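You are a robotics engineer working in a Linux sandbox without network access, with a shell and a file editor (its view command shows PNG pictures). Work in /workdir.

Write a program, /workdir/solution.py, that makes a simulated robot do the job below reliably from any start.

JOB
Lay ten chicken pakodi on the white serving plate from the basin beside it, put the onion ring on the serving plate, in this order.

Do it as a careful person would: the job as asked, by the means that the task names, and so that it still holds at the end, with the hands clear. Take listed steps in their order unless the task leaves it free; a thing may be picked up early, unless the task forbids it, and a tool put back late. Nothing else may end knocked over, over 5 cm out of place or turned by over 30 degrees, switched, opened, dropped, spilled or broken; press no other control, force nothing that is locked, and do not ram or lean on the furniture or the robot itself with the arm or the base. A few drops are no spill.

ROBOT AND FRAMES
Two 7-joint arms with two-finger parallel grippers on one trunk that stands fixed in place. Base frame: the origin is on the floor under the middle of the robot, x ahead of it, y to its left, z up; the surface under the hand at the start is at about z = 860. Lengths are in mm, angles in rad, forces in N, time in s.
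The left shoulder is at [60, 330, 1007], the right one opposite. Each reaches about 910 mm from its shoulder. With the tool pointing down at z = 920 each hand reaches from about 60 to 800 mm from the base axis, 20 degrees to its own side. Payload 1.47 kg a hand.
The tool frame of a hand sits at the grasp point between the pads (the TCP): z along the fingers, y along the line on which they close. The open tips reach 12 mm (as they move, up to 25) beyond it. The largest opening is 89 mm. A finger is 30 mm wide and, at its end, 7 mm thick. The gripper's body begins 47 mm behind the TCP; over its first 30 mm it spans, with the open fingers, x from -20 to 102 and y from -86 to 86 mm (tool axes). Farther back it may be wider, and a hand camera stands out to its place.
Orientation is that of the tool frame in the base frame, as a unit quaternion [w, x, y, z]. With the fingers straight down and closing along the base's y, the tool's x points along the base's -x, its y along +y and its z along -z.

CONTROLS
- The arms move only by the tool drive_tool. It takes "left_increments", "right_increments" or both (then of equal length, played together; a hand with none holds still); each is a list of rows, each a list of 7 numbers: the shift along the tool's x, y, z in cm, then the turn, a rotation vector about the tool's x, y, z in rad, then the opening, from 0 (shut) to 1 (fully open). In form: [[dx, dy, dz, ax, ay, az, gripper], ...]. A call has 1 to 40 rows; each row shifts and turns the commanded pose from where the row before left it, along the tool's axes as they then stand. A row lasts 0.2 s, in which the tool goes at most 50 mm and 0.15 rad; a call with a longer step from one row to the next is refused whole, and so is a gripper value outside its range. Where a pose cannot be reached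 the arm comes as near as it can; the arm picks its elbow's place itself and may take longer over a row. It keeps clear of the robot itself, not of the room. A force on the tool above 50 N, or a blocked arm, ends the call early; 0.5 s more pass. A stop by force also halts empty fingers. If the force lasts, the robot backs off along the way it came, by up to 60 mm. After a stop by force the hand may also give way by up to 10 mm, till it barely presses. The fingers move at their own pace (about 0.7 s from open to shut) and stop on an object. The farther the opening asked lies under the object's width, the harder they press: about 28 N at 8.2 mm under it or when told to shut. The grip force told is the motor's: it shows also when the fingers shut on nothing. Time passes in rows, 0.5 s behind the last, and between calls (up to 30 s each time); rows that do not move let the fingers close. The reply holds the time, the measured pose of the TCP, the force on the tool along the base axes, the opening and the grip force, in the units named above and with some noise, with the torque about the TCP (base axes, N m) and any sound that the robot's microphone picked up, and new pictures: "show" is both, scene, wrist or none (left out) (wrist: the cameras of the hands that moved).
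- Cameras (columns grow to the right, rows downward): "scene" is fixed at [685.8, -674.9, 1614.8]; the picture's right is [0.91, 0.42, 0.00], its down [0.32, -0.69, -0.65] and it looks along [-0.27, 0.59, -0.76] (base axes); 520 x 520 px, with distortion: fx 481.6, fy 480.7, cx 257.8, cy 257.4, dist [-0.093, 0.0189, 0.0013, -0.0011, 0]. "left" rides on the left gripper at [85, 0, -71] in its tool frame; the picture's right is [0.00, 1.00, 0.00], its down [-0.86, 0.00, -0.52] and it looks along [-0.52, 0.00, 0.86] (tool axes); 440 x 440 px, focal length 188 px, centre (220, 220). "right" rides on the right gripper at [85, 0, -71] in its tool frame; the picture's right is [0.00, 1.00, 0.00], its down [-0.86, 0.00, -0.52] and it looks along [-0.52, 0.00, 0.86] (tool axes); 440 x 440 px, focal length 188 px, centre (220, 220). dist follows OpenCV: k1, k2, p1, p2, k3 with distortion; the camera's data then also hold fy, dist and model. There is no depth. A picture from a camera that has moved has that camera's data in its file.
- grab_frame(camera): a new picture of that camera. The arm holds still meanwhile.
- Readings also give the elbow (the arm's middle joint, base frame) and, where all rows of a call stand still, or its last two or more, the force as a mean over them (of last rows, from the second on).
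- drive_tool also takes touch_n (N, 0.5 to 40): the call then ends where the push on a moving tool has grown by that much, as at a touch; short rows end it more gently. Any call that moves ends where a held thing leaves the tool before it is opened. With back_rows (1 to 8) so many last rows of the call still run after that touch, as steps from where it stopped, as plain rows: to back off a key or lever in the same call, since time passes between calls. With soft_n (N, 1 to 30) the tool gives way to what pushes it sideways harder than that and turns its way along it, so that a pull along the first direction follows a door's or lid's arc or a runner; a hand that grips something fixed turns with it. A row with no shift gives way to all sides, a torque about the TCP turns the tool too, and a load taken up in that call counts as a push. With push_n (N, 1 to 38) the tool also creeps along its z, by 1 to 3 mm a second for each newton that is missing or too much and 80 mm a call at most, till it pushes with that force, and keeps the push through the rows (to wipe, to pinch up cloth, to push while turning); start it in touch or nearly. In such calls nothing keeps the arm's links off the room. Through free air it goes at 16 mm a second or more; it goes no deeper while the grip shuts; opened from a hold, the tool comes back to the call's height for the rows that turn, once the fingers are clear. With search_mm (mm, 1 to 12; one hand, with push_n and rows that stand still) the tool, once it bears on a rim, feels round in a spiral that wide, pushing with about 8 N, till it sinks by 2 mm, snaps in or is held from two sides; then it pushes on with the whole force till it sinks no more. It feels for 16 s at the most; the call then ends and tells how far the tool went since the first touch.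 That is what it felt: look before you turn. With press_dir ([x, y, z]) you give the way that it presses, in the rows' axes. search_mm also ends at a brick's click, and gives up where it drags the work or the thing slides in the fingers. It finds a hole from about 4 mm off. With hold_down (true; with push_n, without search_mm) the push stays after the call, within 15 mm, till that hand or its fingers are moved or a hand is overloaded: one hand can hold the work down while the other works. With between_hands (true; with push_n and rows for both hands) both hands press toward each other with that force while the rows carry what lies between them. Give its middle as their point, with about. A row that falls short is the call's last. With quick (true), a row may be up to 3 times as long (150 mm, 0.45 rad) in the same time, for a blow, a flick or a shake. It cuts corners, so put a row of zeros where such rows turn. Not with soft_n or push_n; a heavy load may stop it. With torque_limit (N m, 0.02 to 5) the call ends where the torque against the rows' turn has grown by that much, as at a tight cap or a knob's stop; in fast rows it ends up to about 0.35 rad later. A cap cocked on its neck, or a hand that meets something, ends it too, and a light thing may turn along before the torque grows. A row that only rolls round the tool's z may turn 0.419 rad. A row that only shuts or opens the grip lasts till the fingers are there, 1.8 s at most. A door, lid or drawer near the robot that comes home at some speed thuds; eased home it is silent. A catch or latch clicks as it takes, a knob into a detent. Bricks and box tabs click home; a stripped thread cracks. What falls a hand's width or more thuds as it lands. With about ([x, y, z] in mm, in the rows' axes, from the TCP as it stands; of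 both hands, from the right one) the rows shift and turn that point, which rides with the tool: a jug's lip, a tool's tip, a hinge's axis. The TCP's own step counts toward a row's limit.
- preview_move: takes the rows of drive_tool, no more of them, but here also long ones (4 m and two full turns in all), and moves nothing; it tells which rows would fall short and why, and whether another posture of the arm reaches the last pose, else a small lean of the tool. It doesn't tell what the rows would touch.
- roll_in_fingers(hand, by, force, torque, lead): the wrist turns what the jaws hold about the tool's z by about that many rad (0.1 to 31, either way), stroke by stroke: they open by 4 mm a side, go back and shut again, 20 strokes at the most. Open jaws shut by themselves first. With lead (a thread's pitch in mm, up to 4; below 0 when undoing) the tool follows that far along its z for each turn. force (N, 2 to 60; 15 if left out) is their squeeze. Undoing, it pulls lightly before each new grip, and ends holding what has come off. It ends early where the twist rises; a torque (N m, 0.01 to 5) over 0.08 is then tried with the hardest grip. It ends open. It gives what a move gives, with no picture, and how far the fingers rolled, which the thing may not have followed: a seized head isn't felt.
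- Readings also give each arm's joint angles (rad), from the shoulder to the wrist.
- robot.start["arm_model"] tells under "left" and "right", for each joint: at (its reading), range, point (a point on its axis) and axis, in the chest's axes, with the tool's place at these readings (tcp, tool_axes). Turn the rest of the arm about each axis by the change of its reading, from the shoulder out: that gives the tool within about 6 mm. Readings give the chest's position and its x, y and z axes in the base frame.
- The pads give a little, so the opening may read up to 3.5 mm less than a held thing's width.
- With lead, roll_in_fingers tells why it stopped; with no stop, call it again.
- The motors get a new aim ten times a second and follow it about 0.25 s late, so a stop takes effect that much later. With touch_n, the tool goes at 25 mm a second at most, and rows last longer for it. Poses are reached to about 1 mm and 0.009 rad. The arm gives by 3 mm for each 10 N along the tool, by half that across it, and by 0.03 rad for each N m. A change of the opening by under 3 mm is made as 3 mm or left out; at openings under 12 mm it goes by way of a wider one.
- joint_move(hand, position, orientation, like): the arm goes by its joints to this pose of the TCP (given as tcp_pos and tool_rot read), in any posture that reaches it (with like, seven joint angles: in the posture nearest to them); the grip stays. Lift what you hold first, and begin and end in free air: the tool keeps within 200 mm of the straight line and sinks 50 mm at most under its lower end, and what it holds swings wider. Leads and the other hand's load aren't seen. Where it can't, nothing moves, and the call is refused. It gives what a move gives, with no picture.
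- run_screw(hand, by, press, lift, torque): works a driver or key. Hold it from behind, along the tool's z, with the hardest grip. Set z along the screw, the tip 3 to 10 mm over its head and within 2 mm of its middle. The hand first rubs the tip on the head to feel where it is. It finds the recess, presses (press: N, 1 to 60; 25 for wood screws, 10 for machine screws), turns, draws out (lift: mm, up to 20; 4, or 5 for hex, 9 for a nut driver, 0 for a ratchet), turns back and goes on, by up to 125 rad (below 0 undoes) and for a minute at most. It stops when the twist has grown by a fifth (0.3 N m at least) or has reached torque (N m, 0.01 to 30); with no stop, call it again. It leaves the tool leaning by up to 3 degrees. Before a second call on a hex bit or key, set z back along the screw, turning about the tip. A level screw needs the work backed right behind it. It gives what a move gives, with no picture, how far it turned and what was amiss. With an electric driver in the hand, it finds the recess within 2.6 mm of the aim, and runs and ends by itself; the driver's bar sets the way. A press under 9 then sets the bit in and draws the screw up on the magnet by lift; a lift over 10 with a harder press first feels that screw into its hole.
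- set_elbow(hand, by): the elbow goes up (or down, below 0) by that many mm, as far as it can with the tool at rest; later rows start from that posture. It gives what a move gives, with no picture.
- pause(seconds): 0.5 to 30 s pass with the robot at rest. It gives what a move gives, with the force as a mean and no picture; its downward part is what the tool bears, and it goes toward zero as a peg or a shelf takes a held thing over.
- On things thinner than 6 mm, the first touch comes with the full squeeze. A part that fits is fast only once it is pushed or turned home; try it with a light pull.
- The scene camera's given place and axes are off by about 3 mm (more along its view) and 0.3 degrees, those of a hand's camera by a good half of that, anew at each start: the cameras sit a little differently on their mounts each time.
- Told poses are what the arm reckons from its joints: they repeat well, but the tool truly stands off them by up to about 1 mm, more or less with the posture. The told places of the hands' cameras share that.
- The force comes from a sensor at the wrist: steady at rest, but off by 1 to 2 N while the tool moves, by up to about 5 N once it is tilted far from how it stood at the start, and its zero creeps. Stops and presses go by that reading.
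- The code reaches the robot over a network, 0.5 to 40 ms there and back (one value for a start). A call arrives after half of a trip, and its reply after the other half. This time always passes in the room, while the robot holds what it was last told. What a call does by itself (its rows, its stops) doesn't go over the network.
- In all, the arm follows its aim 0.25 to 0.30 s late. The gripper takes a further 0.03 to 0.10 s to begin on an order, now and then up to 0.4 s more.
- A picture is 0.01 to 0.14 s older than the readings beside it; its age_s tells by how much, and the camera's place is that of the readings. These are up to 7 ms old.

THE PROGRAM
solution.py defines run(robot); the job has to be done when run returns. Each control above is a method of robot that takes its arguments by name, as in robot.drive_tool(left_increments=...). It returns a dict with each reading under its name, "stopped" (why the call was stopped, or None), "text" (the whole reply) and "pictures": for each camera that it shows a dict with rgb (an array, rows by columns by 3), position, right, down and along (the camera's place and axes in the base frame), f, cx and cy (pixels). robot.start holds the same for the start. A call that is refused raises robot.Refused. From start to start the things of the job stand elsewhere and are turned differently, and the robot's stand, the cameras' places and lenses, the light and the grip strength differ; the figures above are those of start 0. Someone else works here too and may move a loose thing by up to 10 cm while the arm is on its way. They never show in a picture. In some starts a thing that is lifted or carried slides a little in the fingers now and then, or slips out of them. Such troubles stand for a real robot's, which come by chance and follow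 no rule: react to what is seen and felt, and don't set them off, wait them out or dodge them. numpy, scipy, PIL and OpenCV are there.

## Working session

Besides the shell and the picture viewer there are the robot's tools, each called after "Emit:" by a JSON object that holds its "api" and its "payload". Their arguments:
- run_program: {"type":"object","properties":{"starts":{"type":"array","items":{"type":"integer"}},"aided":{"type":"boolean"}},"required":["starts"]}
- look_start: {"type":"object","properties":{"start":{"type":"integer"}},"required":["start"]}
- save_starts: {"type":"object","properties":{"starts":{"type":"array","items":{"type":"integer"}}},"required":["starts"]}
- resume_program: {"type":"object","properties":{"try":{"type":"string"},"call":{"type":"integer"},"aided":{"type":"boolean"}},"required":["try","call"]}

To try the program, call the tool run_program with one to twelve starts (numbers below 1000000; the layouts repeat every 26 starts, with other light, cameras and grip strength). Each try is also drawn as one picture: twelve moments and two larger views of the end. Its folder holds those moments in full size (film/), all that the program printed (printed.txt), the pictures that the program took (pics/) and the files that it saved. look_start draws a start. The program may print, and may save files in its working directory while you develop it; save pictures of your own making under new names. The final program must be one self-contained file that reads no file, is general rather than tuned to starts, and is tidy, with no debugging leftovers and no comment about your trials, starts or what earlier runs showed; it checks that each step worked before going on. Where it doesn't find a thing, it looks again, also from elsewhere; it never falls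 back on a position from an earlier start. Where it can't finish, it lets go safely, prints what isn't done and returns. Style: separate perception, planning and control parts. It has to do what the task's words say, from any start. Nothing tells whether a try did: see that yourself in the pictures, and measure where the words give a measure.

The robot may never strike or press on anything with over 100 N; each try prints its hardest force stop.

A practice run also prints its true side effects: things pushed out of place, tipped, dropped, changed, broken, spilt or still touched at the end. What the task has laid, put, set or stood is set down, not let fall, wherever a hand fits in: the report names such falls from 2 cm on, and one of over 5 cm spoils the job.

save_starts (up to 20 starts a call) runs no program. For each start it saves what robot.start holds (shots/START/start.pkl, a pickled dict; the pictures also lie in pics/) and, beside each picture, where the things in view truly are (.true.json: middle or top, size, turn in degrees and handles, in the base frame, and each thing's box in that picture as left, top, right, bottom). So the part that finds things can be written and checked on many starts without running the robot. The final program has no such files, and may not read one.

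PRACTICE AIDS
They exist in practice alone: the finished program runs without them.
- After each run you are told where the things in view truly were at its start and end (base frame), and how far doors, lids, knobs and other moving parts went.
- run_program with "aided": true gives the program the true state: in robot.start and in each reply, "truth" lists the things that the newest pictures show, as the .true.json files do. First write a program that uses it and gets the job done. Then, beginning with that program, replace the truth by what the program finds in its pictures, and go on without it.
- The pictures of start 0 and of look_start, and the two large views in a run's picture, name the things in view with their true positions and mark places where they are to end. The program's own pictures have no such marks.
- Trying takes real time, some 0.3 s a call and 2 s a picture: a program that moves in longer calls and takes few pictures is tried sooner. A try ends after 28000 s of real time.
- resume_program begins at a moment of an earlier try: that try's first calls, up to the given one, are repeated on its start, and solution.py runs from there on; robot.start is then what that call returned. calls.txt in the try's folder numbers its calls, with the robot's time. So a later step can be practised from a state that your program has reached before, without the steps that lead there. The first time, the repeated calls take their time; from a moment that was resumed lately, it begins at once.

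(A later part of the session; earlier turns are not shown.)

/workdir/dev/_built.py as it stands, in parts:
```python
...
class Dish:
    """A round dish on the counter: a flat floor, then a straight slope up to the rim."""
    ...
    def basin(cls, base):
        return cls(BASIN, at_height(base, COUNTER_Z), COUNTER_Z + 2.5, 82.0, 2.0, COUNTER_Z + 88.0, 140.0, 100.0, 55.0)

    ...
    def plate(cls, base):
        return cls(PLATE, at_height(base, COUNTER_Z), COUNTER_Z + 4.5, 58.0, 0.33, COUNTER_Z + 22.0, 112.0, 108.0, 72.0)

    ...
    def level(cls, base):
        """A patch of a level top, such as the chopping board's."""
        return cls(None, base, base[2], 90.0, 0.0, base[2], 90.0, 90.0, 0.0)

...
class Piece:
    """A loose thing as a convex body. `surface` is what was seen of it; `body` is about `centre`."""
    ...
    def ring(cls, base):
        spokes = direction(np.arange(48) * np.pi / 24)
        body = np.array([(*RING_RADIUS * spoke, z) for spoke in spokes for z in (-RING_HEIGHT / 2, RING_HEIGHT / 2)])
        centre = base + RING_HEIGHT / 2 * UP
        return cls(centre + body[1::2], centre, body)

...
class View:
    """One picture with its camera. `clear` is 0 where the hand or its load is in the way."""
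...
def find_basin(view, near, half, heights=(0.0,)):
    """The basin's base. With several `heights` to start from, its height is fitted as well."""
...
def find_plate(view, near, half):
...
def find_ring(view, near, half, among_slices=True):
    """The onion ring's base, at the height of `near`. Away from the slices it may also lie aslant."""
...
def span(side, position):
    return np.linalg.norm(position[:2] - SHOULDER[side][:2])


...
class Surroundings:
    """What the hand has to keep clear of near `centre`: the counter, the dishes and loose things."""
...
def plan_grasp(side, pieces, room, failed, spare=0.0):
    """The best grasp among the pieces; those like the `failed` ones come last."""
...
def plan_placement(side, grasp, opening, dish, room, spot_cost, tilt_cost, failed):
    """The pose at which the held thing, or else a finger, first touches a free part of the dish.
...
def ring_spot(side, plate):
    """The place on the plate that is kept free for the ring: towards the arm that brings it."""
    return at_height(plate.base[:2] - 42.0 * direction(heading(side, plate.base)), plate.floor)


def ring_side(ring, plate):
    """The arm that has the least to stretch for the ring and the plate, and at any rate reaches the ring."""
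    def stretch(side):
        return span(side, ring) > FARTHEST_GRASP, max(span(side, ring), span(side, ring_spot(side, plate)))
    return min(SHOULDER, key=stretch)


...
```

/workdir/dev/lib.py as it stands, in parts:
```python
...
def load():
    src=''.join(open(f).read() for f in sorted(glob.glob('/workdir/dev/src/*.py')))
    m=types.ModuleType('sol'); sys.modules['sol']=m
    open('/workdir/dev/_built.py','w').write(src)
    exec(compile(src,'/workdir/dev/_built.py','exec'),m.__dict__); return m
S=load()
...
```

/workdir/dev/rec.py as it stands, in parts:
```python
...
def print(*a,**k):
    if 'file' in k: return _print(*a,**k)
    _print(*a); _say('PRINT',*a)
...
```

```bash
cd /workdir && cat dev/src/3d_rake.py dev/src/4b_skills.py dev/rec.py dev/lib.py dev/dry.py
```

```text
@dataclass(frozen=True)
class Rake:
    """One finger is set behind a piece, `hooked` below its top, and draws it along `path` into the open."""
    piece: Piece
    pose: Pose
    opening: float
    hooked: float
    path: tuple
    score: float


def ground_for(piece, basin, plate):
    """Where a stray piece is best drawn to: the plate if it lies on it, else the nearest open counter."""
    if plate.distance(piece.centre) < plate.radius - 5.0:
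        return plate
    spots = level_grid(piece.centre, 200.0, COUNTER_Z, 10.0).reshape(-1, 3)
    spots = spots[(basin.distance(spots) > basin.radius + 75.0) & (plate.distance(spots) > plate.radius + 55.0)]
    return Dish.level(spots[np.argmin(np.linalg.norm(spots - piece.centre, axis=1) + 0.2 * spots[:, 0])])


def freeing_shifts(piece, pieces, dish):
    """Level shifts that give the piece more room or take it off the wall: (room round it then, shift)."""
    others = [other.cover[::3, :2] for other in pieces if other is not piece]
    tree = cKDTree(np.vstack(others + [np.full((1, 2), 1e4)]))
    spokes = direction(np.arange(20) * np.pi / 10)
    outline = piece.centre + piece.body[(piece.body[:, :2] @ spokes.T).argmax(0)]

    def gaps(shift):
        points = outline + shift
        return np.minimum(tree.query(points[:, :2])[0], dish.floor_radius + 2.0 - dish.distance(points))

    def room(shift):
        return np.minimum(gaps(shift), 18.0).mean() - 0.5 * np.sum(gaps(shift / 2) < 1.5)

    found = []
    for angle in np.arange(24) * np.pi / 12:
        shifts = [at_height(length * direction(angle), 0.0) for length in (20.0, 30.0, 42.0, 55.0)]
        found.append(max(((room(shift) - 0.03 * np.linalg.norm(shift), shift) for shift in shifts), key=itemgetter(0)))
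    least, offset = max(room(np.zeros(3)) + 2.0, 9.0), dish.distance(piece.centre)
    inward = [at_height(35.0 * direction(heading_of(dish.base - piece.centre) + turn), 0.0) for turn in (-0.3, 0.0, 0.3)]
    return [entry for entry in found if entry[0] > least] + [(6.0, shift) for shift in inward if offset > 45.0]


def piece_rakes(side, piece, room, shift):
    """Ways to hook the piece from behind, the deepest first. The hook is the finger on the tool's +y side."""
    forward = shift / np.linalg.norm(shift)
    top = piece.centre[2] + piece.body[:, 2].max()
    back, front = (-piece.body @ forward).max(), (piece.body @ forward).max()
    yaws, leans, axes = attitudes(side, piece.centre + 8.0 * UP, room, [heading_of(forward) - np.pi / 2])
    options = np.array(list(product(range(len(axes)), (-7.0, 0.0, 7.0), back + np.arange(-12.0, 5.0, 2.0),
                                    np.arange(4.0, 19.0, 2.0), (-1.0, 6.0, 18.0)))).reshape(-1, 5)
    index, slides, behind, hooked, ahead = options[:, 0].astype(int), *options[:, 1:].T
    openings = np.where(ahead < 0, 0.0, np.minimum(behind + front + ahead, FULL_OPENING))
    faces = at_height(piece.centre, top) - np.outer(behind, forward) - np.outer(hooked, UP) + slides[:, None] * axes[index, :, 0]
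    tips = faces + np.where(ahead < 0, PAD_THICKNESS, -openings / 2)[:, None] * axes[index, :, 1]
    probes = np.concatenate([finger_probes(jaw) + np.outer(openings / 2, (0, jaw, 0))[:, None] for jaw in (1, -1)], 1)
    points = tips[:, None] + rotated(axes[index], probes)
    things, dishes = room.from_things(points).min(1), room.from_dishes(points).min(1)
    positions = tips - tip_length(openings)[:, None] * axes[index, :, 2]
    scores = (0.6 * np.minimum(hooked, 14.0) + 0.8 * np.minimum(things, 3.0) + 0.4 * np.minimum(dishes, 3.0)
              - 0.15 * abs(slides) - 2.0 * np.linalg.norm(leans, axis=1)[index] - 4.0 * abs(axes[index, 2, 0]))
    fits = (things > 0.5) & (dishes > 1.2) & (room.from_dishes(points + shift).min(1) > 2.0)
    for i in np.flatnonzero(fits)[np.argsort(-scores[fits])][:30]:
        sink = np.clip(room.from_dishes(points[i] + shift).min() - 4.0, 0.0, 0.3 * (np.linalg.norm(shift) - 6.0))
        for yaw in usable_yaws(side, positions[i], yaws[index[i]], np.pi):
            pose = Pose(positions[i], yaw, leans[index[i]])
            path = (pose.shifted(10.0 * forward), pose.shifted(shift + 4.0 * forward - sink * UP))
            yield Rake(piece, pose, openings[i], hooked[i], path, scores[i])


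def plan_rake(side, pieces, dish, room, failed):
    """The most promising way to draw one piece clear of the wall and of its neighbours."""
    def feasible(rake):
        return all(can_approach(side, pose.position, pose.axes) and room.hand_is_clear(pose, rake.opening)
                   for pose in (rake.pose, rake.path[-1]))

    aims = [(0.7 * gain - len(piece.surface) / 700 - 4.0 * len(tries_at(piece, failed, Rake)), piece, shift)
            for piece in pieces for gain, shift in freeing_shifts(piece, pieces, dish)]
    rakes = []
    for worth, piece, shift in sorted(aims, key=itemgetter(0), reverse=True):
        rake = next(filter(feasible, piece_rakes(side, piece, room, shift)), None)
        if rake is not None:
            rakes.append((worth + rake.score, rake))
        if len(rakes) == 16:
            break
    return max(rakes, key=itemgetter(0))[1] if rakes else None


def enter(arm, pose):
    """Slide the fingers in from the pose's approach, feeling their way; tell how far short they stop.

    Where a tip lands on the flank of a piece, a small circle of the hand shoulders that piece aside.
    """
    def lack():
        return -pose.to_tool(arm.pose.position)[2]

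    if arm.move(pose.backed(32.0), touch_n=3.0):
        arm.move(pose, row_shift=2.5, touch_n=3.5)
        for _ in range(2):
            if DEEP_ENOUGH < lack() < 18.0:
                here = pose.backed(lack() + 0.5)
                circle = [here.shifted(pose.axes @ (x, y, 0)) for x, y in ((0, 4), (3, 0), (0, -4), (-3, 0), (0, 0))]
                arm.move(*circle, row_shift=2.5, touch_n=7.0)
                arm.move(here, pose, row_shift=2.0, touch_n=3.5)
    return max(lack(), 0.0)


def withdraw(arm, distance):
    """Back out along the fingers."""
    arm.move(leaned_into_reach(arm.side, arm.pose.backed(max(distance, 0.0))), row_shift=14.0)


def take(arm, grasp):
    """Grip the piece and lift it; tell whether it was gripped. The hand is at the grasp's approach."""
    lack = enter(arm, grasp.pose)
    if lack < DEEP_ENOUGH:
        arm.set_opening(0.0)
        if 0.55 * grasp.width < arm.width < grasp.width + 6.0:
            arm.load = grasp.load
        else:
            arm.set_opening(grasp.opening)
    gripped = arm.holding
    withdraw(arm, APPROACH - lack)
    return gripped


def rake(arm, plan):
    """Draw a piece into the open. The hand is at the rake's approach."""
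    lack = enter(arm, plan.pose)
    if lack < max(plan.hooked - 4.0, DEEP_ENOUGH):
        arm.move(*(pose.backed(lack) for pose in plan.path), row_shift=3.0, touch_n=6.0)
        arm.move(arm.pose.towards(plan.pose, 0.1))
    withdraw(arm, APPROACH - lack)


def set_down(arm, pose, highest):
    """Lower the load and let go once it touches, at most `highest` over the pose; tell whether it did."""
    if arm.move(pose.shifted(14.0 * UP), row_shift=4.0, touch_n=1.5):
        arm.move(pose.shifted(-14.0 * UP), row_shift=1.0, touch_n=1.5)
    height = arm.pose.position[2] - pose.position[2]
    rests = arm.holding and height < (highest if arm.stopped_by("force") else -10.0)
    if rests:
        arm.set_opening(arm.width + RELEASE)
        arm.load = None
    withdraw(arm, APPROACH)
    return rests




# ---- development only: record everything ----
import pickle as _pk, time as _tm
_LOG=[]; _OUT=open('trace.txt','w')
def _say(*a):
    print('[%d]'%len(_LOG),*a,file=_OUT,flush=True)
class _Rec:
    def __init__(s, robot):
        s.r=robot; s.start=robot.start; s.Refused=robot.Refused; _LOG.append(('start',{},robot.start))
    def __getattr__(s, name):
        f=getattr(s.r,name)
        def g(**kw):
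            out=f(**kw); _LOG.append((name,kw,out))
            st=out.get('stopped')
            if st and 'as much as was asked' not in st: _say('    !!',st[:75],out.get('left_tcp_pos'))
            if name=='set_elbow': _say('    elbow',kw['hand'],round(kw['by']),out[kw['hand']+'_elbow'])
            return out
        return g
def _wrap(name,fmt):
    f=globals()[name]
    def g(*a,**k):
        r=f(*a,**k); t=fmt(r,*a)
        if t: _say(t)
        return r
    globals()[name]=g
def _pl(r): return 'none' if r is None else '%s score %.1f open %.0f lean %s'%(r.piece.centre.round(),r.score,r.opening,r.pose.lean.round(2))
_wrap('find_pieces',lambda r,v,d,*a:'%s %s n=%d area %d'%({BASIN:'basin',PLATE:'PLATE'}.get(d.outline,'other'),d.base[:2].round(1),len(r),sum(len(p.surface) for p in r)))
_wrap('plan_grasp',lambda r,*a:'  grasp '+_pl(r)+('' if r is None else ' w %.0f at %s'%(r.width,(r.pose.to_tool(r.piece.centre)-(0,0,tip_length(r.width))).round())))
_wrap('plan_rake',lambda r,*a:'  rake '+_pl(r)+('' if r is None else ' by %s'%(r.path[-1].position-r.pose.position).round()))
_wrap('enter',lambda r,arm,p:'    enter lack %.1f%s'%(r,' WIGGLED' if any(e[1].get('touch_n')==7.0 for e in _LOG[-3:]) else ''))
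_wrap('take',lambda r,arm,g:'    take %s w %.1f'%(r,arm.width))
_wrap('set_down',lambda r,arm,p,h:'    set_down %s dz %.1f'%(r,(arm.pose.backed(-APPROACH).position-p.position)[2]))
_wrap('has_moved',lambda r,v,d:r and '  HAS MOVED %s'%(fit_outline([v],d.outline,d.base),))
_wrap('still_there',lambda r,*a:(not r) and '  NOT STILL THERE')
_wrap('find_dish',lambda r,v,d,h:(r is None or np.linalg.norm(r-d.base)>12) and '  DISH AT %s'%(r,))
_wrap('find_strays',lambda r,*a:'  strays %s'%[(p.centre.round().tolist(),len(p.surface)) for p in r])
_wrap('ring_from',lambda r,s:'  ring %s from %d'%(r if r is None else r.round(1),len(s)))
_wrap('find_ring',lambda r,*a:r is None and '  NO RING')
_wrap('mount_error_from',lambda r,*a:'mount %s'%r.round(1))
_wrap('plan_placement',lambda r,side,g,o,d,*a:'  place '+('NONE' if r is None else 'r %.0f yaw %.1f lean %s'%(d.distance(r.position),r.yaw,r.lean.round(2))))
def _wm(cls,name,fmt):
    f=getattr(cls,name)
    def g(s,*a,**k):
        r=f(s,*a,**k); t=fmt(r,s,*a)
        if t: _say(t)
        return r
    setattr(cls,name,g)
_wm(Job,'check_plate',lambda r,s:'== served %d (%+d) t=%.0f'%(s.served,r,s.arm.reading['clock']))
_wm(Job,'recount',lambda r,s:'== recount %d totals %s'%(s.served,s.totals))
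_wm(Arm,'drive',lambda r,s,poses:(not r and not s.reading['stopped']) and '    !! FELL SHORT %s by %s: %s'%(s.side,(s.pose.position-poses[-1].position).round(),s.reading['text'][:160]))
_print=print
def print(*a,**k):
    if 'file' in k: return _print(*a,**k)
    _print(*a); _say('PRINT',*a)
_run=run
def run(robot):
    r=_Rec(robot); t=_tm.time()
    try: _run(r)
    finally:
        _pk.dump(_LOG,open('log.pkl','wb')); _print('real time %.0f'%(_tm.time()-t))
import glob,sys,types
def load():
    src=''.join(open(f).read() for f in sorted(glob.glob('/workdir/dev/src/*.py')))
    m=types.ModuleType('sol'); sys.modules['sol']=m
    open('/workdir/dev/_built.py','w').write(src)
    exec(compile(src,'/workdir/dev/_built.py','exec'),m.__dict__); return m
S=load()

import pickle, numpy as np, cv2
from scipy.spatial.transform import Rotation
def log_views(run, side='left', mount=np.zeros(3)):
    log=pickle.load(open(f'/workdir/runs/{run}/log.pkl','rb')); out=[]; last=log[0][2]
    for i,(n,k,r) in enumerate(log):
        if side+'_tcp_pos' in r: last=r
        if n=='grab_frame' and k['camera']==side:
            w,x,y,z=last[side+'_tool_rot']; ax=Rotation.from_quat([x,y,z,w]).as_matrix()
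            P=S.Pose.from_axes(last[side+'_tcp_pos'],ax,0)
            v=S.View(r['pictures'][side],P,S.hand_parts(last[side+'_width']),mount); v.truth=r.get('truth'); v.call=i; v.width=last[side+'_width']; out.append(v)
    return out,log
def truth_of(v,name): return [t for t in v.truth if t['name']==name]
def calibrated(run):
    V,log=log_views(run)
    b=S.find_basin(S.View(log[0][2]['pictures']['scene']),(560,50),520)
    sights=[(v,S.find_basin(v,b,60,(-4,0,4))) for v in V[:3]]
    m=S.mount_error_from(sights)
    V,log=log_views(run,mount=m)
    b,s=S.fit_outline(V[:3],S.BASIN,S.find_basin(V[2],b,60))
    return V,log,b,m,s
# smoke test of the job code on recorded replies (not physical)
import sys; sys.path.insert(0,'/workdir/dev')
from lib import *
V,log,b,m,s=calibrated('012_start19')
st=log[0][2]
class R:
    start=st; Refused=KeyError
j=S.Job(R()); w=j.world
w.basin=S.Dish.basin([595,119.5]); w.plate=S.Dish.plate([619,398.4])
G=lambda *c:[v for v in V if v.call in c]
w.on_plate=S.find_pieces(G(353,355,357),w.plate); w.in_basin=S.find_pieces(G(359,361,363,365),w.basin)
import time; t=time.time()
g=S.plan_grasp('left',w.in_basin,w.room(w.basin.base),[]); print(g.score,time.time()-t)
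j.ring=np.array([487,-233,880.])
p=S.plan_placement('left',g,g.width+9,w.plate,w.room(w.plate.base),j.pakodi_spot_cost(w.plate),8.,[]); print(p,time.time()-t)
print(S.plan_placement('left',g,g.width+9,w.basin,w.room(w.basin.base),S.towards_middle(w.basin),8.,[p]))
V,log,b,m,s=calibrated('013_start0'); VR,_=log_views('013_start0','right')
vs=[v for v in VR if v.call in (217,219,221)]; near=np.array([547,-422,872.])
base=S.ring_from([(v,S.find_ring(v,near,30)) for v in vs]); sl=S.slices_near(vs[0],base); print(base,len(sl),sl.mean(0) if len(sl) else '')
# ring plans for all layouts
for s in range(26):
    st=pickle.load(open(f'/workdir/shots/{s}/start.pkl','rb')); v=S.View(st['pictures']['scene'])
    B=S.Dish.basin(S.find_basin(v,(540,0),600)); P=S.Dish.plate(S.find_plate(v,(540,0),600)); r=S.find_ring(v,np.array([540,0,880.]),600)
    side=S.ring_side(r,P); ring=S.Piece.ring(r)
    room=S.Surroundings([B,P,S.Dish.level(r)],r,[ring.cover]); spare=S.span(side,S.ring_spot(side,P))-S.span(side,r)-15
    g=S.plan_grasp(side,[ring],room,[],max(spare,0))
    p=g and S.plan_placement(side,g,52,P,S.Surroundings([B,P],P.base,[]),lambda x:.1*np.linalg.norm(x-S.ring_spot(side,P),axis=1),25.,[])
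    print(s,side,g and '%.1f lean %.2f'%(g.score,np.linalg.norm(g.pose.lean)),p and 'lean %.2f'%np.linalg.norm(p.lean),end=' | ')
```

```bash
cd /workdir && cat dev/src/2a_round.py dev/src/2b_pile.py
```

```text
# ----------------------------------------------------------------------------
# Perception
# ----------------------------------------------------------------------------

def blur(image, sigma):
    return cv2.GaussianBlur(np.asarray(image, np.float32), (0, 0), sigma)


def masked_blur(image, mask, sigma):
    return blur(image * mask, sigma) / np.maximum(blur(mask, sigma), 1e-3)


class View:
    """One picture with its camera. `clear` is 0 where the hand or its load is in the way."""

    def __init__(self, picture, pose=None, parts=(), mount_error=np.zeros(3)):
        self.rgb = picture["rgb"].astype(np.float32)
        self.pose = pose
        self.position = np.array(picture["position"], float)
        self.axes = np.column_stack([picture["right"], picture["down"], picture["along"]])
        self.focal = np.array([picture["f"], picture.get("fy", picture["f"])], float)
        self.centre = np.array([picture["cx"], picture["cy"]], float) - 0.5
        self.distortion = picture.get("dist")
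        self.clear = np.ones(self.rgb.shape[:2], np.float32)
        if pose is not None:
            self.position = self.position + pose.axes @ mount_error
        for part in parts:
            self.hide(pose.to_base(part))

    @cached_property
    def light(self):
        return np.log(self.rgb[..., 1:].mean(-1) + 10)

    @cached_property
    def pink(self):
        """Blue over green: of all that is on the counter, only red onion has more blue."""
        soft = blur(self.rgb, 0.6)
        return 4.0 * np.log((soft[..., 2] + 15) / (soft[..., 1] + 15))

    @cached_property
    def onion(self):
        return self.light + self.pink

    def hide(self, body):
        """Mark what a convex body covers as out of sight."""
        corners = body[(body - self.position) @ self.axes[:, 2] > 5.0]
        if len(corners) > 2:
            outline = cv2.convexHull(self.project(corners).astype(np.int32))
            cv2.fillConvexPoly(self.clear, outline, 0.0)
            cv2.polylines(self.clear, [outline], True, 0.0, 8)

    def project(self, points):
        local = (points - self.position) @ self.axes
        flat = local[..., :2] / np.maximum(local[..., 2:], 1.0)
        if self.distortion is not None:
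            k1, k2, p1, p2, k3 = self.distortion
            x, y = np.clip(flat[..., 0], -1.3, 1.3), np.clip(flat[..., 1], -1.3, 1.3)
            r2 = x * x + y * y
            gain = 1 + r2 * (k1 + r2 * (k2 + r2 * k3))
            flat = np.stack([x * gain + 2 * p1 * x * y + p2 * (r2 + 2 * x * x),
                             y * gain + 2 * p2 * x * y + p1 * (r2 + 2 * y * y)], -1)
        return (flat * self.focal + self.centre).astype(np.float32)

    def rays(self, pixels):
        flat = (pixels - self.centre) / self.focal
        if self.distortion is not None:
            flat = cv2.undistortPoints(flat.reshape(-1, 1, 2), np.eye(3),
                                       np.array(self.distortion, float)).reshape(flat.shape)
        return np.concatenate([flat, np.ones_like(flat[..., :1])], -1) @ self.axes.T

    def sample(self, image, points):
        """The image's values at a 2-D array of points, and which of them are in sight."""
        pixels = self.project(points)
        values = cv2.remap(image, pixels, None, cv2.INTER_LINEAR, borderMode=cv2.BORDER_REPLICATE)
        return values, cv2.remap(self.clear, pixels, None, cv2.INTER_LINEAR) > 0.99


def circle_points(centre, radii, count):
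    """Points on level circles, indexed [radius, angle]."""
    spokes = direction(np.arange(count) * 2 * np.pi / count)
    level = np.multiply.outer(np.asarray(radii, float), spokes)
    return centre + np.concatenate([level, np.zeros_like(level[..., :1])], -1)


def outline_votes(view, outline, near, half, step=2.0):
    """How well the outline fits, for a grid of places of its base round `near`."""
    margin = int(np.ceil(max(edge[1] for edge in outline.edges) / step)) + 2
    grid = level_grid(near, (round(half / step) + margin) * step, near[2], step)
    offsets = level_grid((0, 0), margin * step, 0, step)[..., :2]
    distance = np.linalg.norm(offsets, axis=-1) + 1e-6
    votes = 0.0
    for height, radius, sign in outline.edges:
        values, seen = view.sample(getattr(view, outline.channel), grid + height * UP)
        slope = np.dstack(np.gradient(blur(values, 0.7)))
        slope *= (ndimage.binary_erosion(seen) / (np.linalg.norm(slope, axis=-1) + 0.03))[..., None]
        band = np.exp(-0.5 * ((distance - radius) / (0.7 * step)) ** 2)
        kernel = sign * offsets * (band / distance / band.sum())[..., None]
        votes = votes + sum(cv2.filter2D(slope[..., i], -1, kernel[..., i]) for i in (0, 1))
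    inner = (slice(margin, -margin),) * 2
    return grid[inner], votes[inner] / len(outline.edges)


def strongest_peaks(grid, votes, count, least=0.0):
    rows, columns = np.nonzero((votes == ndimage.maximum_filter(votes, 9)) & (votes > least))
    order = np.argsort(-votes[rows, columns])[:count]
    return grid[rows[order], columns[order]]


def edge_misfits(view, outline, base, search):
    """For each spoke in sight: how far the edge lies outside the outline, and how a shift moves it."""
    steps = np.arange(-search, search + 0.01, 0.4)
    misfits, effects, strengths = [], [], []
    for height, radius, sign in outline.edges:
        centre = base + height * UP
        points = circle_points(centre, radius + steps, 96)
        values, seen = view.sample(getattr(view, outline.channel), points)
        slope = sign * ndimage.gaussian_filter1d(values, 1.5, axis=0, order=1, mode="nearest") / 0.4
        weights = np.maximum(slope - 0.6 * slope.max(0), 0) * (abs(steps[:, None] - steps[slope.argmax(0)]) < 2)
        spokes = direction(np.arange(96) * 2 * np.pi / 96)
        ray = points[len(steps) // 2] - view.position
        rise = -(spokes * ray[:, :2]).sum(1) / ray[:, 2]
        keep = seen.all(0)
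        misfits.append((steps @ weights / (weights.sum(0) + 1e-9))[keep])
        effects.append(np.column_stack([spokes, rise])[keep])
        strengths.append(slope.max(0)[keep])
    return np.concatenate(misfits), np.concatenate(effects), np.concatenate(strengths)


def fit_outline(views, outline, guess, free_height=False):
    """Refine a round thing's base; also give the share of its visible edges that bear it out."""
    base, free = np.array(guess, float), 3 if free_height else 2
    support = 0.0
    for search in (5.2, 4.0, 4.0, 3.2):
        found = [edge_misfits(view, outline, base, search) for view in views]
        misfit, effect, strength = (np.concatenate(column) for column in zip(*found))
        if len(misfit) < 25:
            return base, 0.0
        sharp = strength > 0.03
        shift = np.zeros(free)
        for _ in range(4):
            weight = sharp / (1 + ((misfit - effect[:, :free] @ shift) / outline.tolerance) ** 2)
            weighted = effect[:, :free].T * weight
            shift = np.linalg.solve(weighted @ effect[:, :free] + 0.05 * np.eye(free), weighted @ misfit)
        base[:free] += shift
        support = np.mean(sharp & (abs(misfit - effect[:, :free] @ shift) < outline.tolerance))
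    return base, support


def find_basin(view, near, half, heights=(0.0,)):
    """The basin's base. With several `heights` to start from, its height is fitted as well."""
    fits = []
    for height in heights:
        start = at_height(near, COUNTER_Z + height)
        grid, votes = outline_votes(view, BASIN, start, half)
        votes += 0.3 * outline_votes(view, BASIN_RIM, start, half)[1]
        fits += [fit_outline([view], BASIN, peak, len(heights) > 1) for peak in strongest_peaks(grid, votes, 3)]
    for base, support in sorted(fits, key=lambda fit: -fit[1]):
        if support > 0.5 or (support > 0.12 and fit_outline([view], BASIN_RIM, base)[1] > 0.68):
            return base
    return None


def has_white_border(view, base):
    """Whether the border of the disc at `base` is mostly of one light, pale colour, as the plate's is."""
    inside, seen = view.sample(view.rgb, circle_points(base + 18 * UP, np.arange(76, 106, 4), 48))
    around, seen_around = view.sample(view.light, circle_points(base + 18 * UP, (122, 128), 48))
    if seen.sum() < 40 or not seen_around.any():
        return False
    light = np.log(inside[seen][:, 1:].mean(-1) + 10)
    pale = inside[seen][light >= np.median(light)]
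    upper, middle = np.percentile(light, (85, 60))
    return (upper - middle < 0.2 and middle - np.median(around[seen_around]) > 0.25
            and np.median(pale.min(-1) / pale.max(-1).clip(1)) > 0.6)


def find_plate(view, near, half):
    grid, votes = outline_votes(view, PLATE, at_height(near, COUNTER_Z), half)
    for peak in strongest_peaks(grid, votes, 4):
        base, support = fit_outline([view], PLATE, peak)
        if support > 0.55 and has_white_border(view, base):
            return base
    return None


def find_dish(view, dish, half):
    return (find_basin if dish.outline is BASIN else find_plate)(view, dish.base, half)


def has_moved(view, dish):
    """Whether the view shows that the dish is no longer where it was found."""
    if len(edge_misfits(view, dish.outline, dish.base, 5.2)[0]) < 25:
        return False
    base, support = fit_outline([view], dish.outline, dish.base)
    return support < 0.3 or np.linalg.norm(base - dish.base) > 4.0


def ring_contrast(view, channel, base):
    """How far the ring's cut face stands out from its hole and its surroundings, most of the way round."""
    values, seen = view.sample(channel, circle_points(base + RING_HEIGHT * UP, (0, 6, 15, 18, 21, 29), 32))
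    face = values[2:5].max(0)
    contrast = np.minimum(face - values[:2].min(), face - values[5])[seen.all(0)]
    return np.percentile(contrast, 20) if len(contrast) > 20 else 0.0


def find_ring(view, near, half, among_slices=True):
    """The onion ring's base, at the height of `near`. Away from the slices it may also lie aslant."""
    least_vote, channel, least_contrast = (0.78, view.onion, 0.5) if among_slices else (0.5, view.pink, 0.15)
    grid, votes = outline_votes(view, RING, near, half)
    for peak in strongest_peaks(grid, votes, 6, least_vote):
        base, support = fit_outline([view], RING, peak)
        if support > 0.4 and ring_contrast(view, channel, base) > least_contrast:
            return base
    return None


def ring_from(sights):
    """The ring's base from (view, ring seen) pairs: where their lines of sight cross. None if they miss."""
    eyes = np.array([view.position for view, _ in sights])
    rays = np.array([seen for _, seen in sights]) + RING_HEIGHT * UP - eyes
    across = np.array([np.eye(3) - np.outer(ray, ray) / (ray @ ray) for ray in rays])
    top = np.linalg.solve(across.sum(0), (across @ eyes[..., None]).sum(0)[:, 0])
    misses = np.linalg.norm(across @ (top - eyes)[..., None], axis=1)
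    if misses.max() > 4.0 or not COUNTER_Z < top[2] < COUNTER_Z + 70.0:
        return None
    return at_height(top, max(top[2] - RING_HEIGHT, COUNTER_Z))


def slices_near(view, ring):
    """Points over the other bits of onion round the ring."""
    face = view.sample(view.pink, circle_points(ring + RING_HEIGHT * UP, (15, 18), 32))[0]
    grid = level_grid(ring, 100.0, ring[2] + 12.0, 1.0)
    pink, seen = view.sample(view.pink, grid)
    onion = ndimage.binary_opening(seen & (pink > np.median(face) - 0.1), iterations=2)
    return grid[onion & (np.linalg.norm(grid - ring, axis=-1) > RING_RADIUS + 12.0)]


def mount_error_from(sights):
    """The hand camera's offset in the tool frame, from (view, basin seen) pairs at several yaws."""
    middle = at_height(np.mean([seen for _, seen in sights], 0), COUNTER_Z)
    rows = [np.column_stack([np.eye(3)[:, :2], -view.pose.axes]) for view, _ in sights]
    values = [seen - middle for _, seen in sights]
    prior = np.diag([0.01, 0.01, 0.2, 0.2, 0.2])
    return np.linalg.lstsq(np.vstack(rows + [prior]), np.concatenate(values + [np.zeros(5)]), rcond=None)[0][2:]


def crust_features(view, centre):
    """Per pixel: redness above that of the dish round `centre`, and fine texture."""
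    soft = blur(view.rgb, 0.7)
    redness = np.log((soft[..., 0] + 6) / (soft[..., 1:].mean(-1) + 6))
    values, seen = view.sample(redness, circle_points(centre + 10 * UP, np.arange(10, 100, 4), 60))
    light = np.log(view.rgb[..., 0] + 12)
    return np.dstack([redness - (np.percentile(values[seen], 15) if seen.any() else 0.0),
                      blur(light, 0.6) - blur(light, 2.5), light]).astype(np.float32)


def fill_holes(mask):
    holes, _ = ndimage.label(~mask)
    return mask | (np.bincount(holes.ravel())[holes] < 80)


def crust_mask(features, allowed):
    """Where there is pakodi. The threshold rises where smooth steel mirrors something red."""
    redness, texture = features[..., 0], features[..., 1]
    smooth = (blur(texture ** 2, 1.5) < 0.028 ** 2) & (redness < 0.48)
    background = blur(redness * smooth, 5.0) / (blur(smooth, 5.0) + 0.005)
    mask = (redness > np.maximum(0.26, background + 0.14)) & allowed
    return ndimage.binary_opening(fill_holes(mask), iterations=2)


def sweep_heights(views, features, rays, mask, levels):
    """For each ray of the first view: the level at which the other views agree with it best."""
    def points_at(z):
        return views[0].position + rays * (z - views[0].position[2])

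    def texture(values):
        return values[..., 1] / np.sqrt(blur(values[..., 1] ** 2, 2.0) + 0.03 ** 2)

    pattern = texture(views[0].sample(features[0], points_at(levels[0]))[0])
    scores = []
    for z in levels:
        matches, off_crust = [], 0.0
        for view, feature in zip(views[1:], features[1:]):
            values, seen = view.sample(feature, points_at(z))
            matches.append(masked_blur(pattern * texture(values) * seen, mask, 2.2))
            off_crust = off_crust + seen * np.clip((0.3 - values[..., 0]) / 0.2, 0.0, 1.0)
        scores.append(np.mean(matches, 0) - 0.5 * masked_blur(off_crust, mask, 1.0))
    scores = ndimage.gaussian_filter1d(np.array(scores), 0.8, axis=0, mode="nearest")
    heights, trust = levels[scores.argmax(0)], np.clip(scores.max(0), 0.02, 1.0) ** 2 * mask
    for _ in range(3):
        trend = masked_blur(heights, trust, 3.0)
        heights = np.where(abs(heights - trend) > 5.0, trend, heights)
    return masked_blur(heights, trust + 0.01 * mask, 1.0)


def split_hills(relief, mask, prominence):
    """Label the hills of `relief`; one that stands out by less than `prominence` joins its neighbour."""
    width, values = relief.shape[1], relief.ravel().tolist()
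    parent = {}

    def root(cell):
        while parent[cell] != cell:
            parent[cell] = parent[parent[cell]]
            cell = parent[cell]
        return cell

    cells = np.flatnonzero(mask)
    for cell in cells[np.argsort(-relief.ravel()[cells])].tolist():
        higher = [other for other in (cell - 1, cell + 1, cell - width, cell + width) if other in parent]
        parent[cell] = root(max(higher, key=values.__getitem__)) if higher else cell
        for other in higher:
            low, high = sorted((root(cell), root(other)), key=values.__getitem__)
            if values[low] - values[cell] < prominence:
                parent[low] = high
    labels = np.zeros(relief.size, int)
    labels[cells] = np.unique([root(cell) for cell in cells.tolist()], return_inverse=True)[1] + 1
    return labels.reshape(relief.shape)


def lumps(views, features, grid, mask, floor):
    """Split what `mask` marks on the first view's `grid` into pieces; the other views give their heights."""
    if not mask.any():
        return []
    eye = views[0].position
    rays = (grid - eye) / (grid[..., 2:] - eye[2])
    heights = sweep_heights(views, features, rays, mask, floor + np.arange(0.5, 66.0, 1.5))
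    points = eye + rays * (heights - eye[2])[..., None]
    light = views[0].sample(features[0], grid)[0][..., 2]
    relief = 0.8 * (heights - floor) + ndimage.distance_transform_edt(mask) + 18 * light
    labels = split_hills(masked_blur(relief, mask, 2.5), mask, 5.0)
    surfaces = [points[labels == label] for label in range(1, labels.max() + 1)]
    return [Piece.from_surface(surface, floor) for surface in surfaces
            if len(surface) > SMALLEST_PIECE and np.percentile(surface[:, 2], 75) > floor + 9.0]


def find_pieces(views, dish):
    """The pakodi in a dish."""
    features = [crust_features(view, dish.base) for view in views]
    grid = level_grid(dish.base, dish.pile_radius + 18, dish.floor + 20, 1.0)
    values, seen = views[0].sample(features[0], grid)
    mask = crust_mask(values, seen & dish.shows_inside(views[0].position, grid))
    return lumps(views, features, grid, mask, dish.floor)


def roughness_features(view, plate):
    """As crust_features, with roughness for redness: the counter is as red as the pakodi, but smoother."""
    redness, _, light = np.moveaxis(crust_features(view, plate.base), -1, 0)
    red = ndimage.binary_erosion(fill_holes(redness > 0.36), iterations=2) * view.clear
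    texture = red * (masked_blur(light, red, 0.6) - masked_blur(light, red, 2.5))
    roughness = 5.0 * np.sqrt(masked_blur(texture ** 2, red, 1.5)) * ndimage.binary_dilation(red, iterations=2)
    return np.dstack([roughness, texture, light]).astype(np.float32)


def find_strays(views, centre, basin, plate):
    """Pakodi round `centre` that lie on the counter or on the plate's border."""
    for view in views:
        view.hide(basin.body)
    features = [roughness_features(view, plate) for view in views]
    grid = level_grid(centre, 160.0, COUNTER_Z + 20.0, 1.0)
    values, seen = views[0].sample(features[0], grid)
    mask = ndimage.binary_opening(fill_holes((values[..., 0] > 0.3) & seen), iterations=4)
    between = (basin.base + plate.base) / 2
    return [piece for piece in lumps(views, features, grid, ndimage.binary_erosion(mask), COUNTER_Z)
            if not plate.holds(piece) and len(piece.surface) < LARGEST_PIECE
            and (plate.distance(piece.centre) < plate.radius + 50.0 or np.linalg.norm(piece.centre - between) < 150.0)]


def still_there(view, pieces, dish):
    """Whether the view shows crust wherever it shows the places at which the pieces were found."""
    redness = crust_features(view, dish.base)[..., 0]
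    samples = [view.sample(redness, piece.surface[None]) for piece in pieces]
    return all(np.mean(values[seen] > 0.26) > 0.6 for values, seen in samples if seen.mean() > 0.3)
```

```bash
cd /workdir && cat > dev/t30.py <<'E'
import sys; sys.path.insert(0,'/workdir/dev')
from lib import *
for s in range(26):
    st=pickle.load(open(f'/workdir/shots/{s}/start.pkl','rb')); v=S.View(st['pictures']['scene'])
    B=S.Dish.basin(S.find_basin(v,(540,0),600)); P=S.Dish.plate(S.find_plate(v,(540,0),600)); r=S.find_ring(v,np.array([540,0,880.]),600)
    side=S.ring_side(r,P); ring=S.Piece.ring(r)
    room=S.Surroundings([B,P,S.Dish.level(r)],r,[ring.cover]); spare=S.span(side,S.ring_spot(side,P))-S.span(side,r)-15
    g=S.plan_grasp(side,[ring],room,[],max(spare,0))
    p=g and S.plan_placement(side,g,52,P,S.Surroundings([B,P],P.base,[]),lambda x:.1*np.linalg.norm(x-S.ring_spot(side,P),axis=1),25.,[])
    print(s,side,'B',B.base[:2].round(),'P',P.base[:2].round(),'r',r[:2].round(),'span %.0f %.0f'%(S.span(side,r),S.span(side,S.ring_spot(side,P))),g and '%.1f lean %.2f'%(g.score,np.linalg.norm(g.pose.lean)),p and 'lean %.2f'%np.linalg.norm(p.lean), 'Bspan %.0f Pspan %.0f'%(S.span('left',B.base),S.span('left',P.base)))
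E
python dev/t30.py
```

```text
0 right B [619. -86.] P [612. 203.] r [ 546. -422.] span 495 726 8.1 lean 0.13 lean 0.15 Bspan 697 Pspan 567
1 right B [647. -90.] P [676. 192.] r [ 518. -419.] span 466 766 6.3 lean 0.26 lean 0.38 Bspan 722 Pspan 631
2 left B [641.  21.] P [625. 302.] r [ 448. -319.] span 756 523 6.3 lean 0.26 lean 0.26 Bspan 658 Pspan 565
3 right B [653.  32.] P [621. 305.] r [ 519. -360.] span 460 805 4.5 lean 0.40 lean 0.48 Bspan 664 Pspan 562
4 right B [554. -90.] P [621. 191.] r [ 416. -456.] span 378 724 8.2 lean 0.13 lean 0.15 Bspan 648 Pspan 578
5 left B [625. 116.] P [626. 395.] r [ 483. -253.] span 720 528 6.4 lean 0.26 lean 0.26 Bspan 604 Pspan 570
6 left B [624. 118.] P [672. 403.] r [ 601. -244.] span 789 574 4.6 lean 0.40 lean 0.40 Bspan 603 Pspan 616
7 right B [581. -23.] P [592. 257.] r [ 427. -382.] span 370 751 6.4 lean 0.26 lean 0.26 Bspan 629 Pspan 537
8 left B [639.  28.] P [629. 307.] r [ 512. -315.] span 788 528 4.6 lean 0.40 lean 0.40 Bspan 653 Pspan 570
9 left B [551.  78.] P [624. 355.] r [ 550. -291.] span 791 523 4.1 lean 0.53 lean 0.48 Bspan 552 Pspan 565
10 right B [667. -87.] P [688. 199.] r [ 504. -427.] span 455 779 4.6 lean 0.40 lean 0.40 Bspan 737 Pspan 642
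11 right B [652. -22.] P [617. 245.] r [ 499. -351.] span 439 759 6.3 lean 0.26 lean 0.38 Bspan 689 Pspan 564
12 left B [654. 123.] P [642. 416.] r [ 529. -249.] span 745 547 6.4 lean 0.26 lean 0.26 Bspan 630 Pspan 589
13 left B [650.  79.] P [620. 353.] r [ 522. -318.] span 796 518 3.6 lean 0.53 lean 0.48 Bspan 641 Pspan 560
14 left B [646.  77.] P [618. 348.] r [ 451. -277.] span 722 516 6.3 lean 0.26 lean 0.26 Bspan 638 Pspan 558
15 right B [652. -23.] P [622. 246.] r [ 483. -347.] span 423 763 6.3 lean 0.26 lean 0.38 Bspan 689 Pspan 568
16 left B [618.  12.] P [618. 301.] r [ 512. -329.] span 799 516 3.7 lean 0.95 lean 0.73 Bspan 642 Pspan 558
17 left B [605.  24.] P [662. 308.] r [ 522. -316.] span 794 560 3.9 lean 0.53 lean 0.48 Bspan 625 Pspan 602
18 right B [569.  21.] P [617. 291.] r [ 478. -346.] span 418 793 4.7 lean 0.40 lean 0.48 Bspan 595 Pspan 558
19 left B [592. 114.] P [614. 397.] r [ 484. -227.] span 699 516 8.2 lean 0.13 lean 0.13 Bspan 574 Pspan 558
20 left B [683. 112.] P [685. 408.] r [ 537. -241.] span 744 588 6.4 lean 0.26 lean 0.26 Bspan 660 Pspan 630
21 left B [639. 127.] P [619. 407.] r [ 497. -221.] span 704 523 8.1 lean 0.13 lean 0.13 Bspan 614 Pspan 565
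22 left B [651.  19.] P [637. 342.] r [ 461. -329.] span 771 535 4.7 lean 0.40 lean 0.40 Bspan 667 Pspan 577
23 left B [610.  19.] P [618. 303.] r [ 507. -307.] span 779 517 4.6 lean 0.40 lean 0.40 Bspan 632 Pspan 559
24 left B [680.  98.] P [669. 397.] r [ 556. -262.] span 772 571 4.6 lean 0.40 lean 0.40 Bspan 662 Pspan 613
25 left B [655.  70.] P [639. 356.] r [ 488. -297.] span 759 538 4.6 lean 0.40 lean 0.40 Bspan 649 Pspan 580
```

Emit:
{"api": "run_program", "payload": {"starts": [19], "aided": true}}

```text
start 19: the program ran to its end; ended at 911 s after 554 calls; force stops 0; side effects: none; picture: runs/014_start19/film.png
truly, at the start (base frame, mm): serving plate middle [619.0, 392.0, 871.0], turned -92.0 degrees; chicken pakodi middle [655.0, 73.0, 877.0], turned 45.0 degrees; chicken pakodi middle [595.0, 152.0, 875.0], turned -154.0 degrees; chicken pakodi middle [546.0, 78.0, 875.0], turned -47.0 degrees; chicken pakodi middle [627.0, 128.0, 876.0], turned 158.0 degrees; chicken pakodi middle [545.0, 144.0, 876.0], turned -115.0 degrees; chicken pakodi middle [600.0, 71.0, 873.0], turned -6.0 degrees; chicken pakodi middle [581.0, 178.0, 885.0], turned -154.0 degrees; chicken pakodi middle [558.0, 45.0, 879.0], turned 3.0 degrees; chicken pakodi middle [632.0, 94.0, 883.0], turned 58.0 degrees; chicken pakodi middle [573.0, 87.0, 875.0], turned 63.0 degrees; chicken pakodi middle [627.0, 39.0, 880.0], turned 23.0 degrees; chicken pakodi middle [648.0, 153.0, 883.0], turned 137.0 degrees; onion ring middle [487.0, -233.0, 887.0], turned -90.0 degrees; onion slice middle [540.0, -130.0, 882.0], turned -134.0 degrees; onion slice middle [563.0, -163.0, 882.0], turned -94.0 degrees
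truly, at the end (base frame, mm): serving plate middle [614.0, 399.0, 871.0], turned -94.0 degrees; chicken pakodi middle [623.0, 401.0, 878.0], turned 159.0 degrees; chicken pakodi middle [616.0, 183.0, 879.0], turned -109.0 degrees; chicken pakodi middle [641.0, 349.0, 877.0], turned 143.0 degrees; chicken pakodi middle [580.0, 349.0, 878.0], turned -152.0 degrees; chicken pakodi middle [658.0, 424.0, 877.0], turned -74.0 degrees; chicken pakodi middle [610.0, 332.0, 877.0], turned 20.0 degrees; chicken pakodi middle [564.0, 400.0, 883.0], turned -97.0 degrees; chicken pakodi middle [579.0, 449.0, 879.0], turned 57.0 degrees; chicken pakodi middle [621.0, 456.0, 881.0], turned -133.0 degrees; chicken pakodi middle [652.0, 375.0, 876.0], turned 92.0 degrees; chicken pakodi middle [626.0, 53.0, 877.0], turned 25.0 degrees; chicken pakodi middle [687.0, 379.0, 892.0], turned 154.0 degrees; onion ring middle [611.0, 378.0, 885.0], turned -126.0 degrees; small chopping board middle [567.0, -248.0, 870.0], turned -92.0 degrees; lemon middle [629.0, -368.0, 908.0]
truly, parts that move: middle table drawer slides from 0 (shut) to 330 (open) mm: 0 at the start, 0 to 0 on the way, 0 at the end; left table drawer slides from 0 (shut) to 330 (open) mm: 0 at the start, 0 to 0 on the way, 0 at the end
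real time 2101
```

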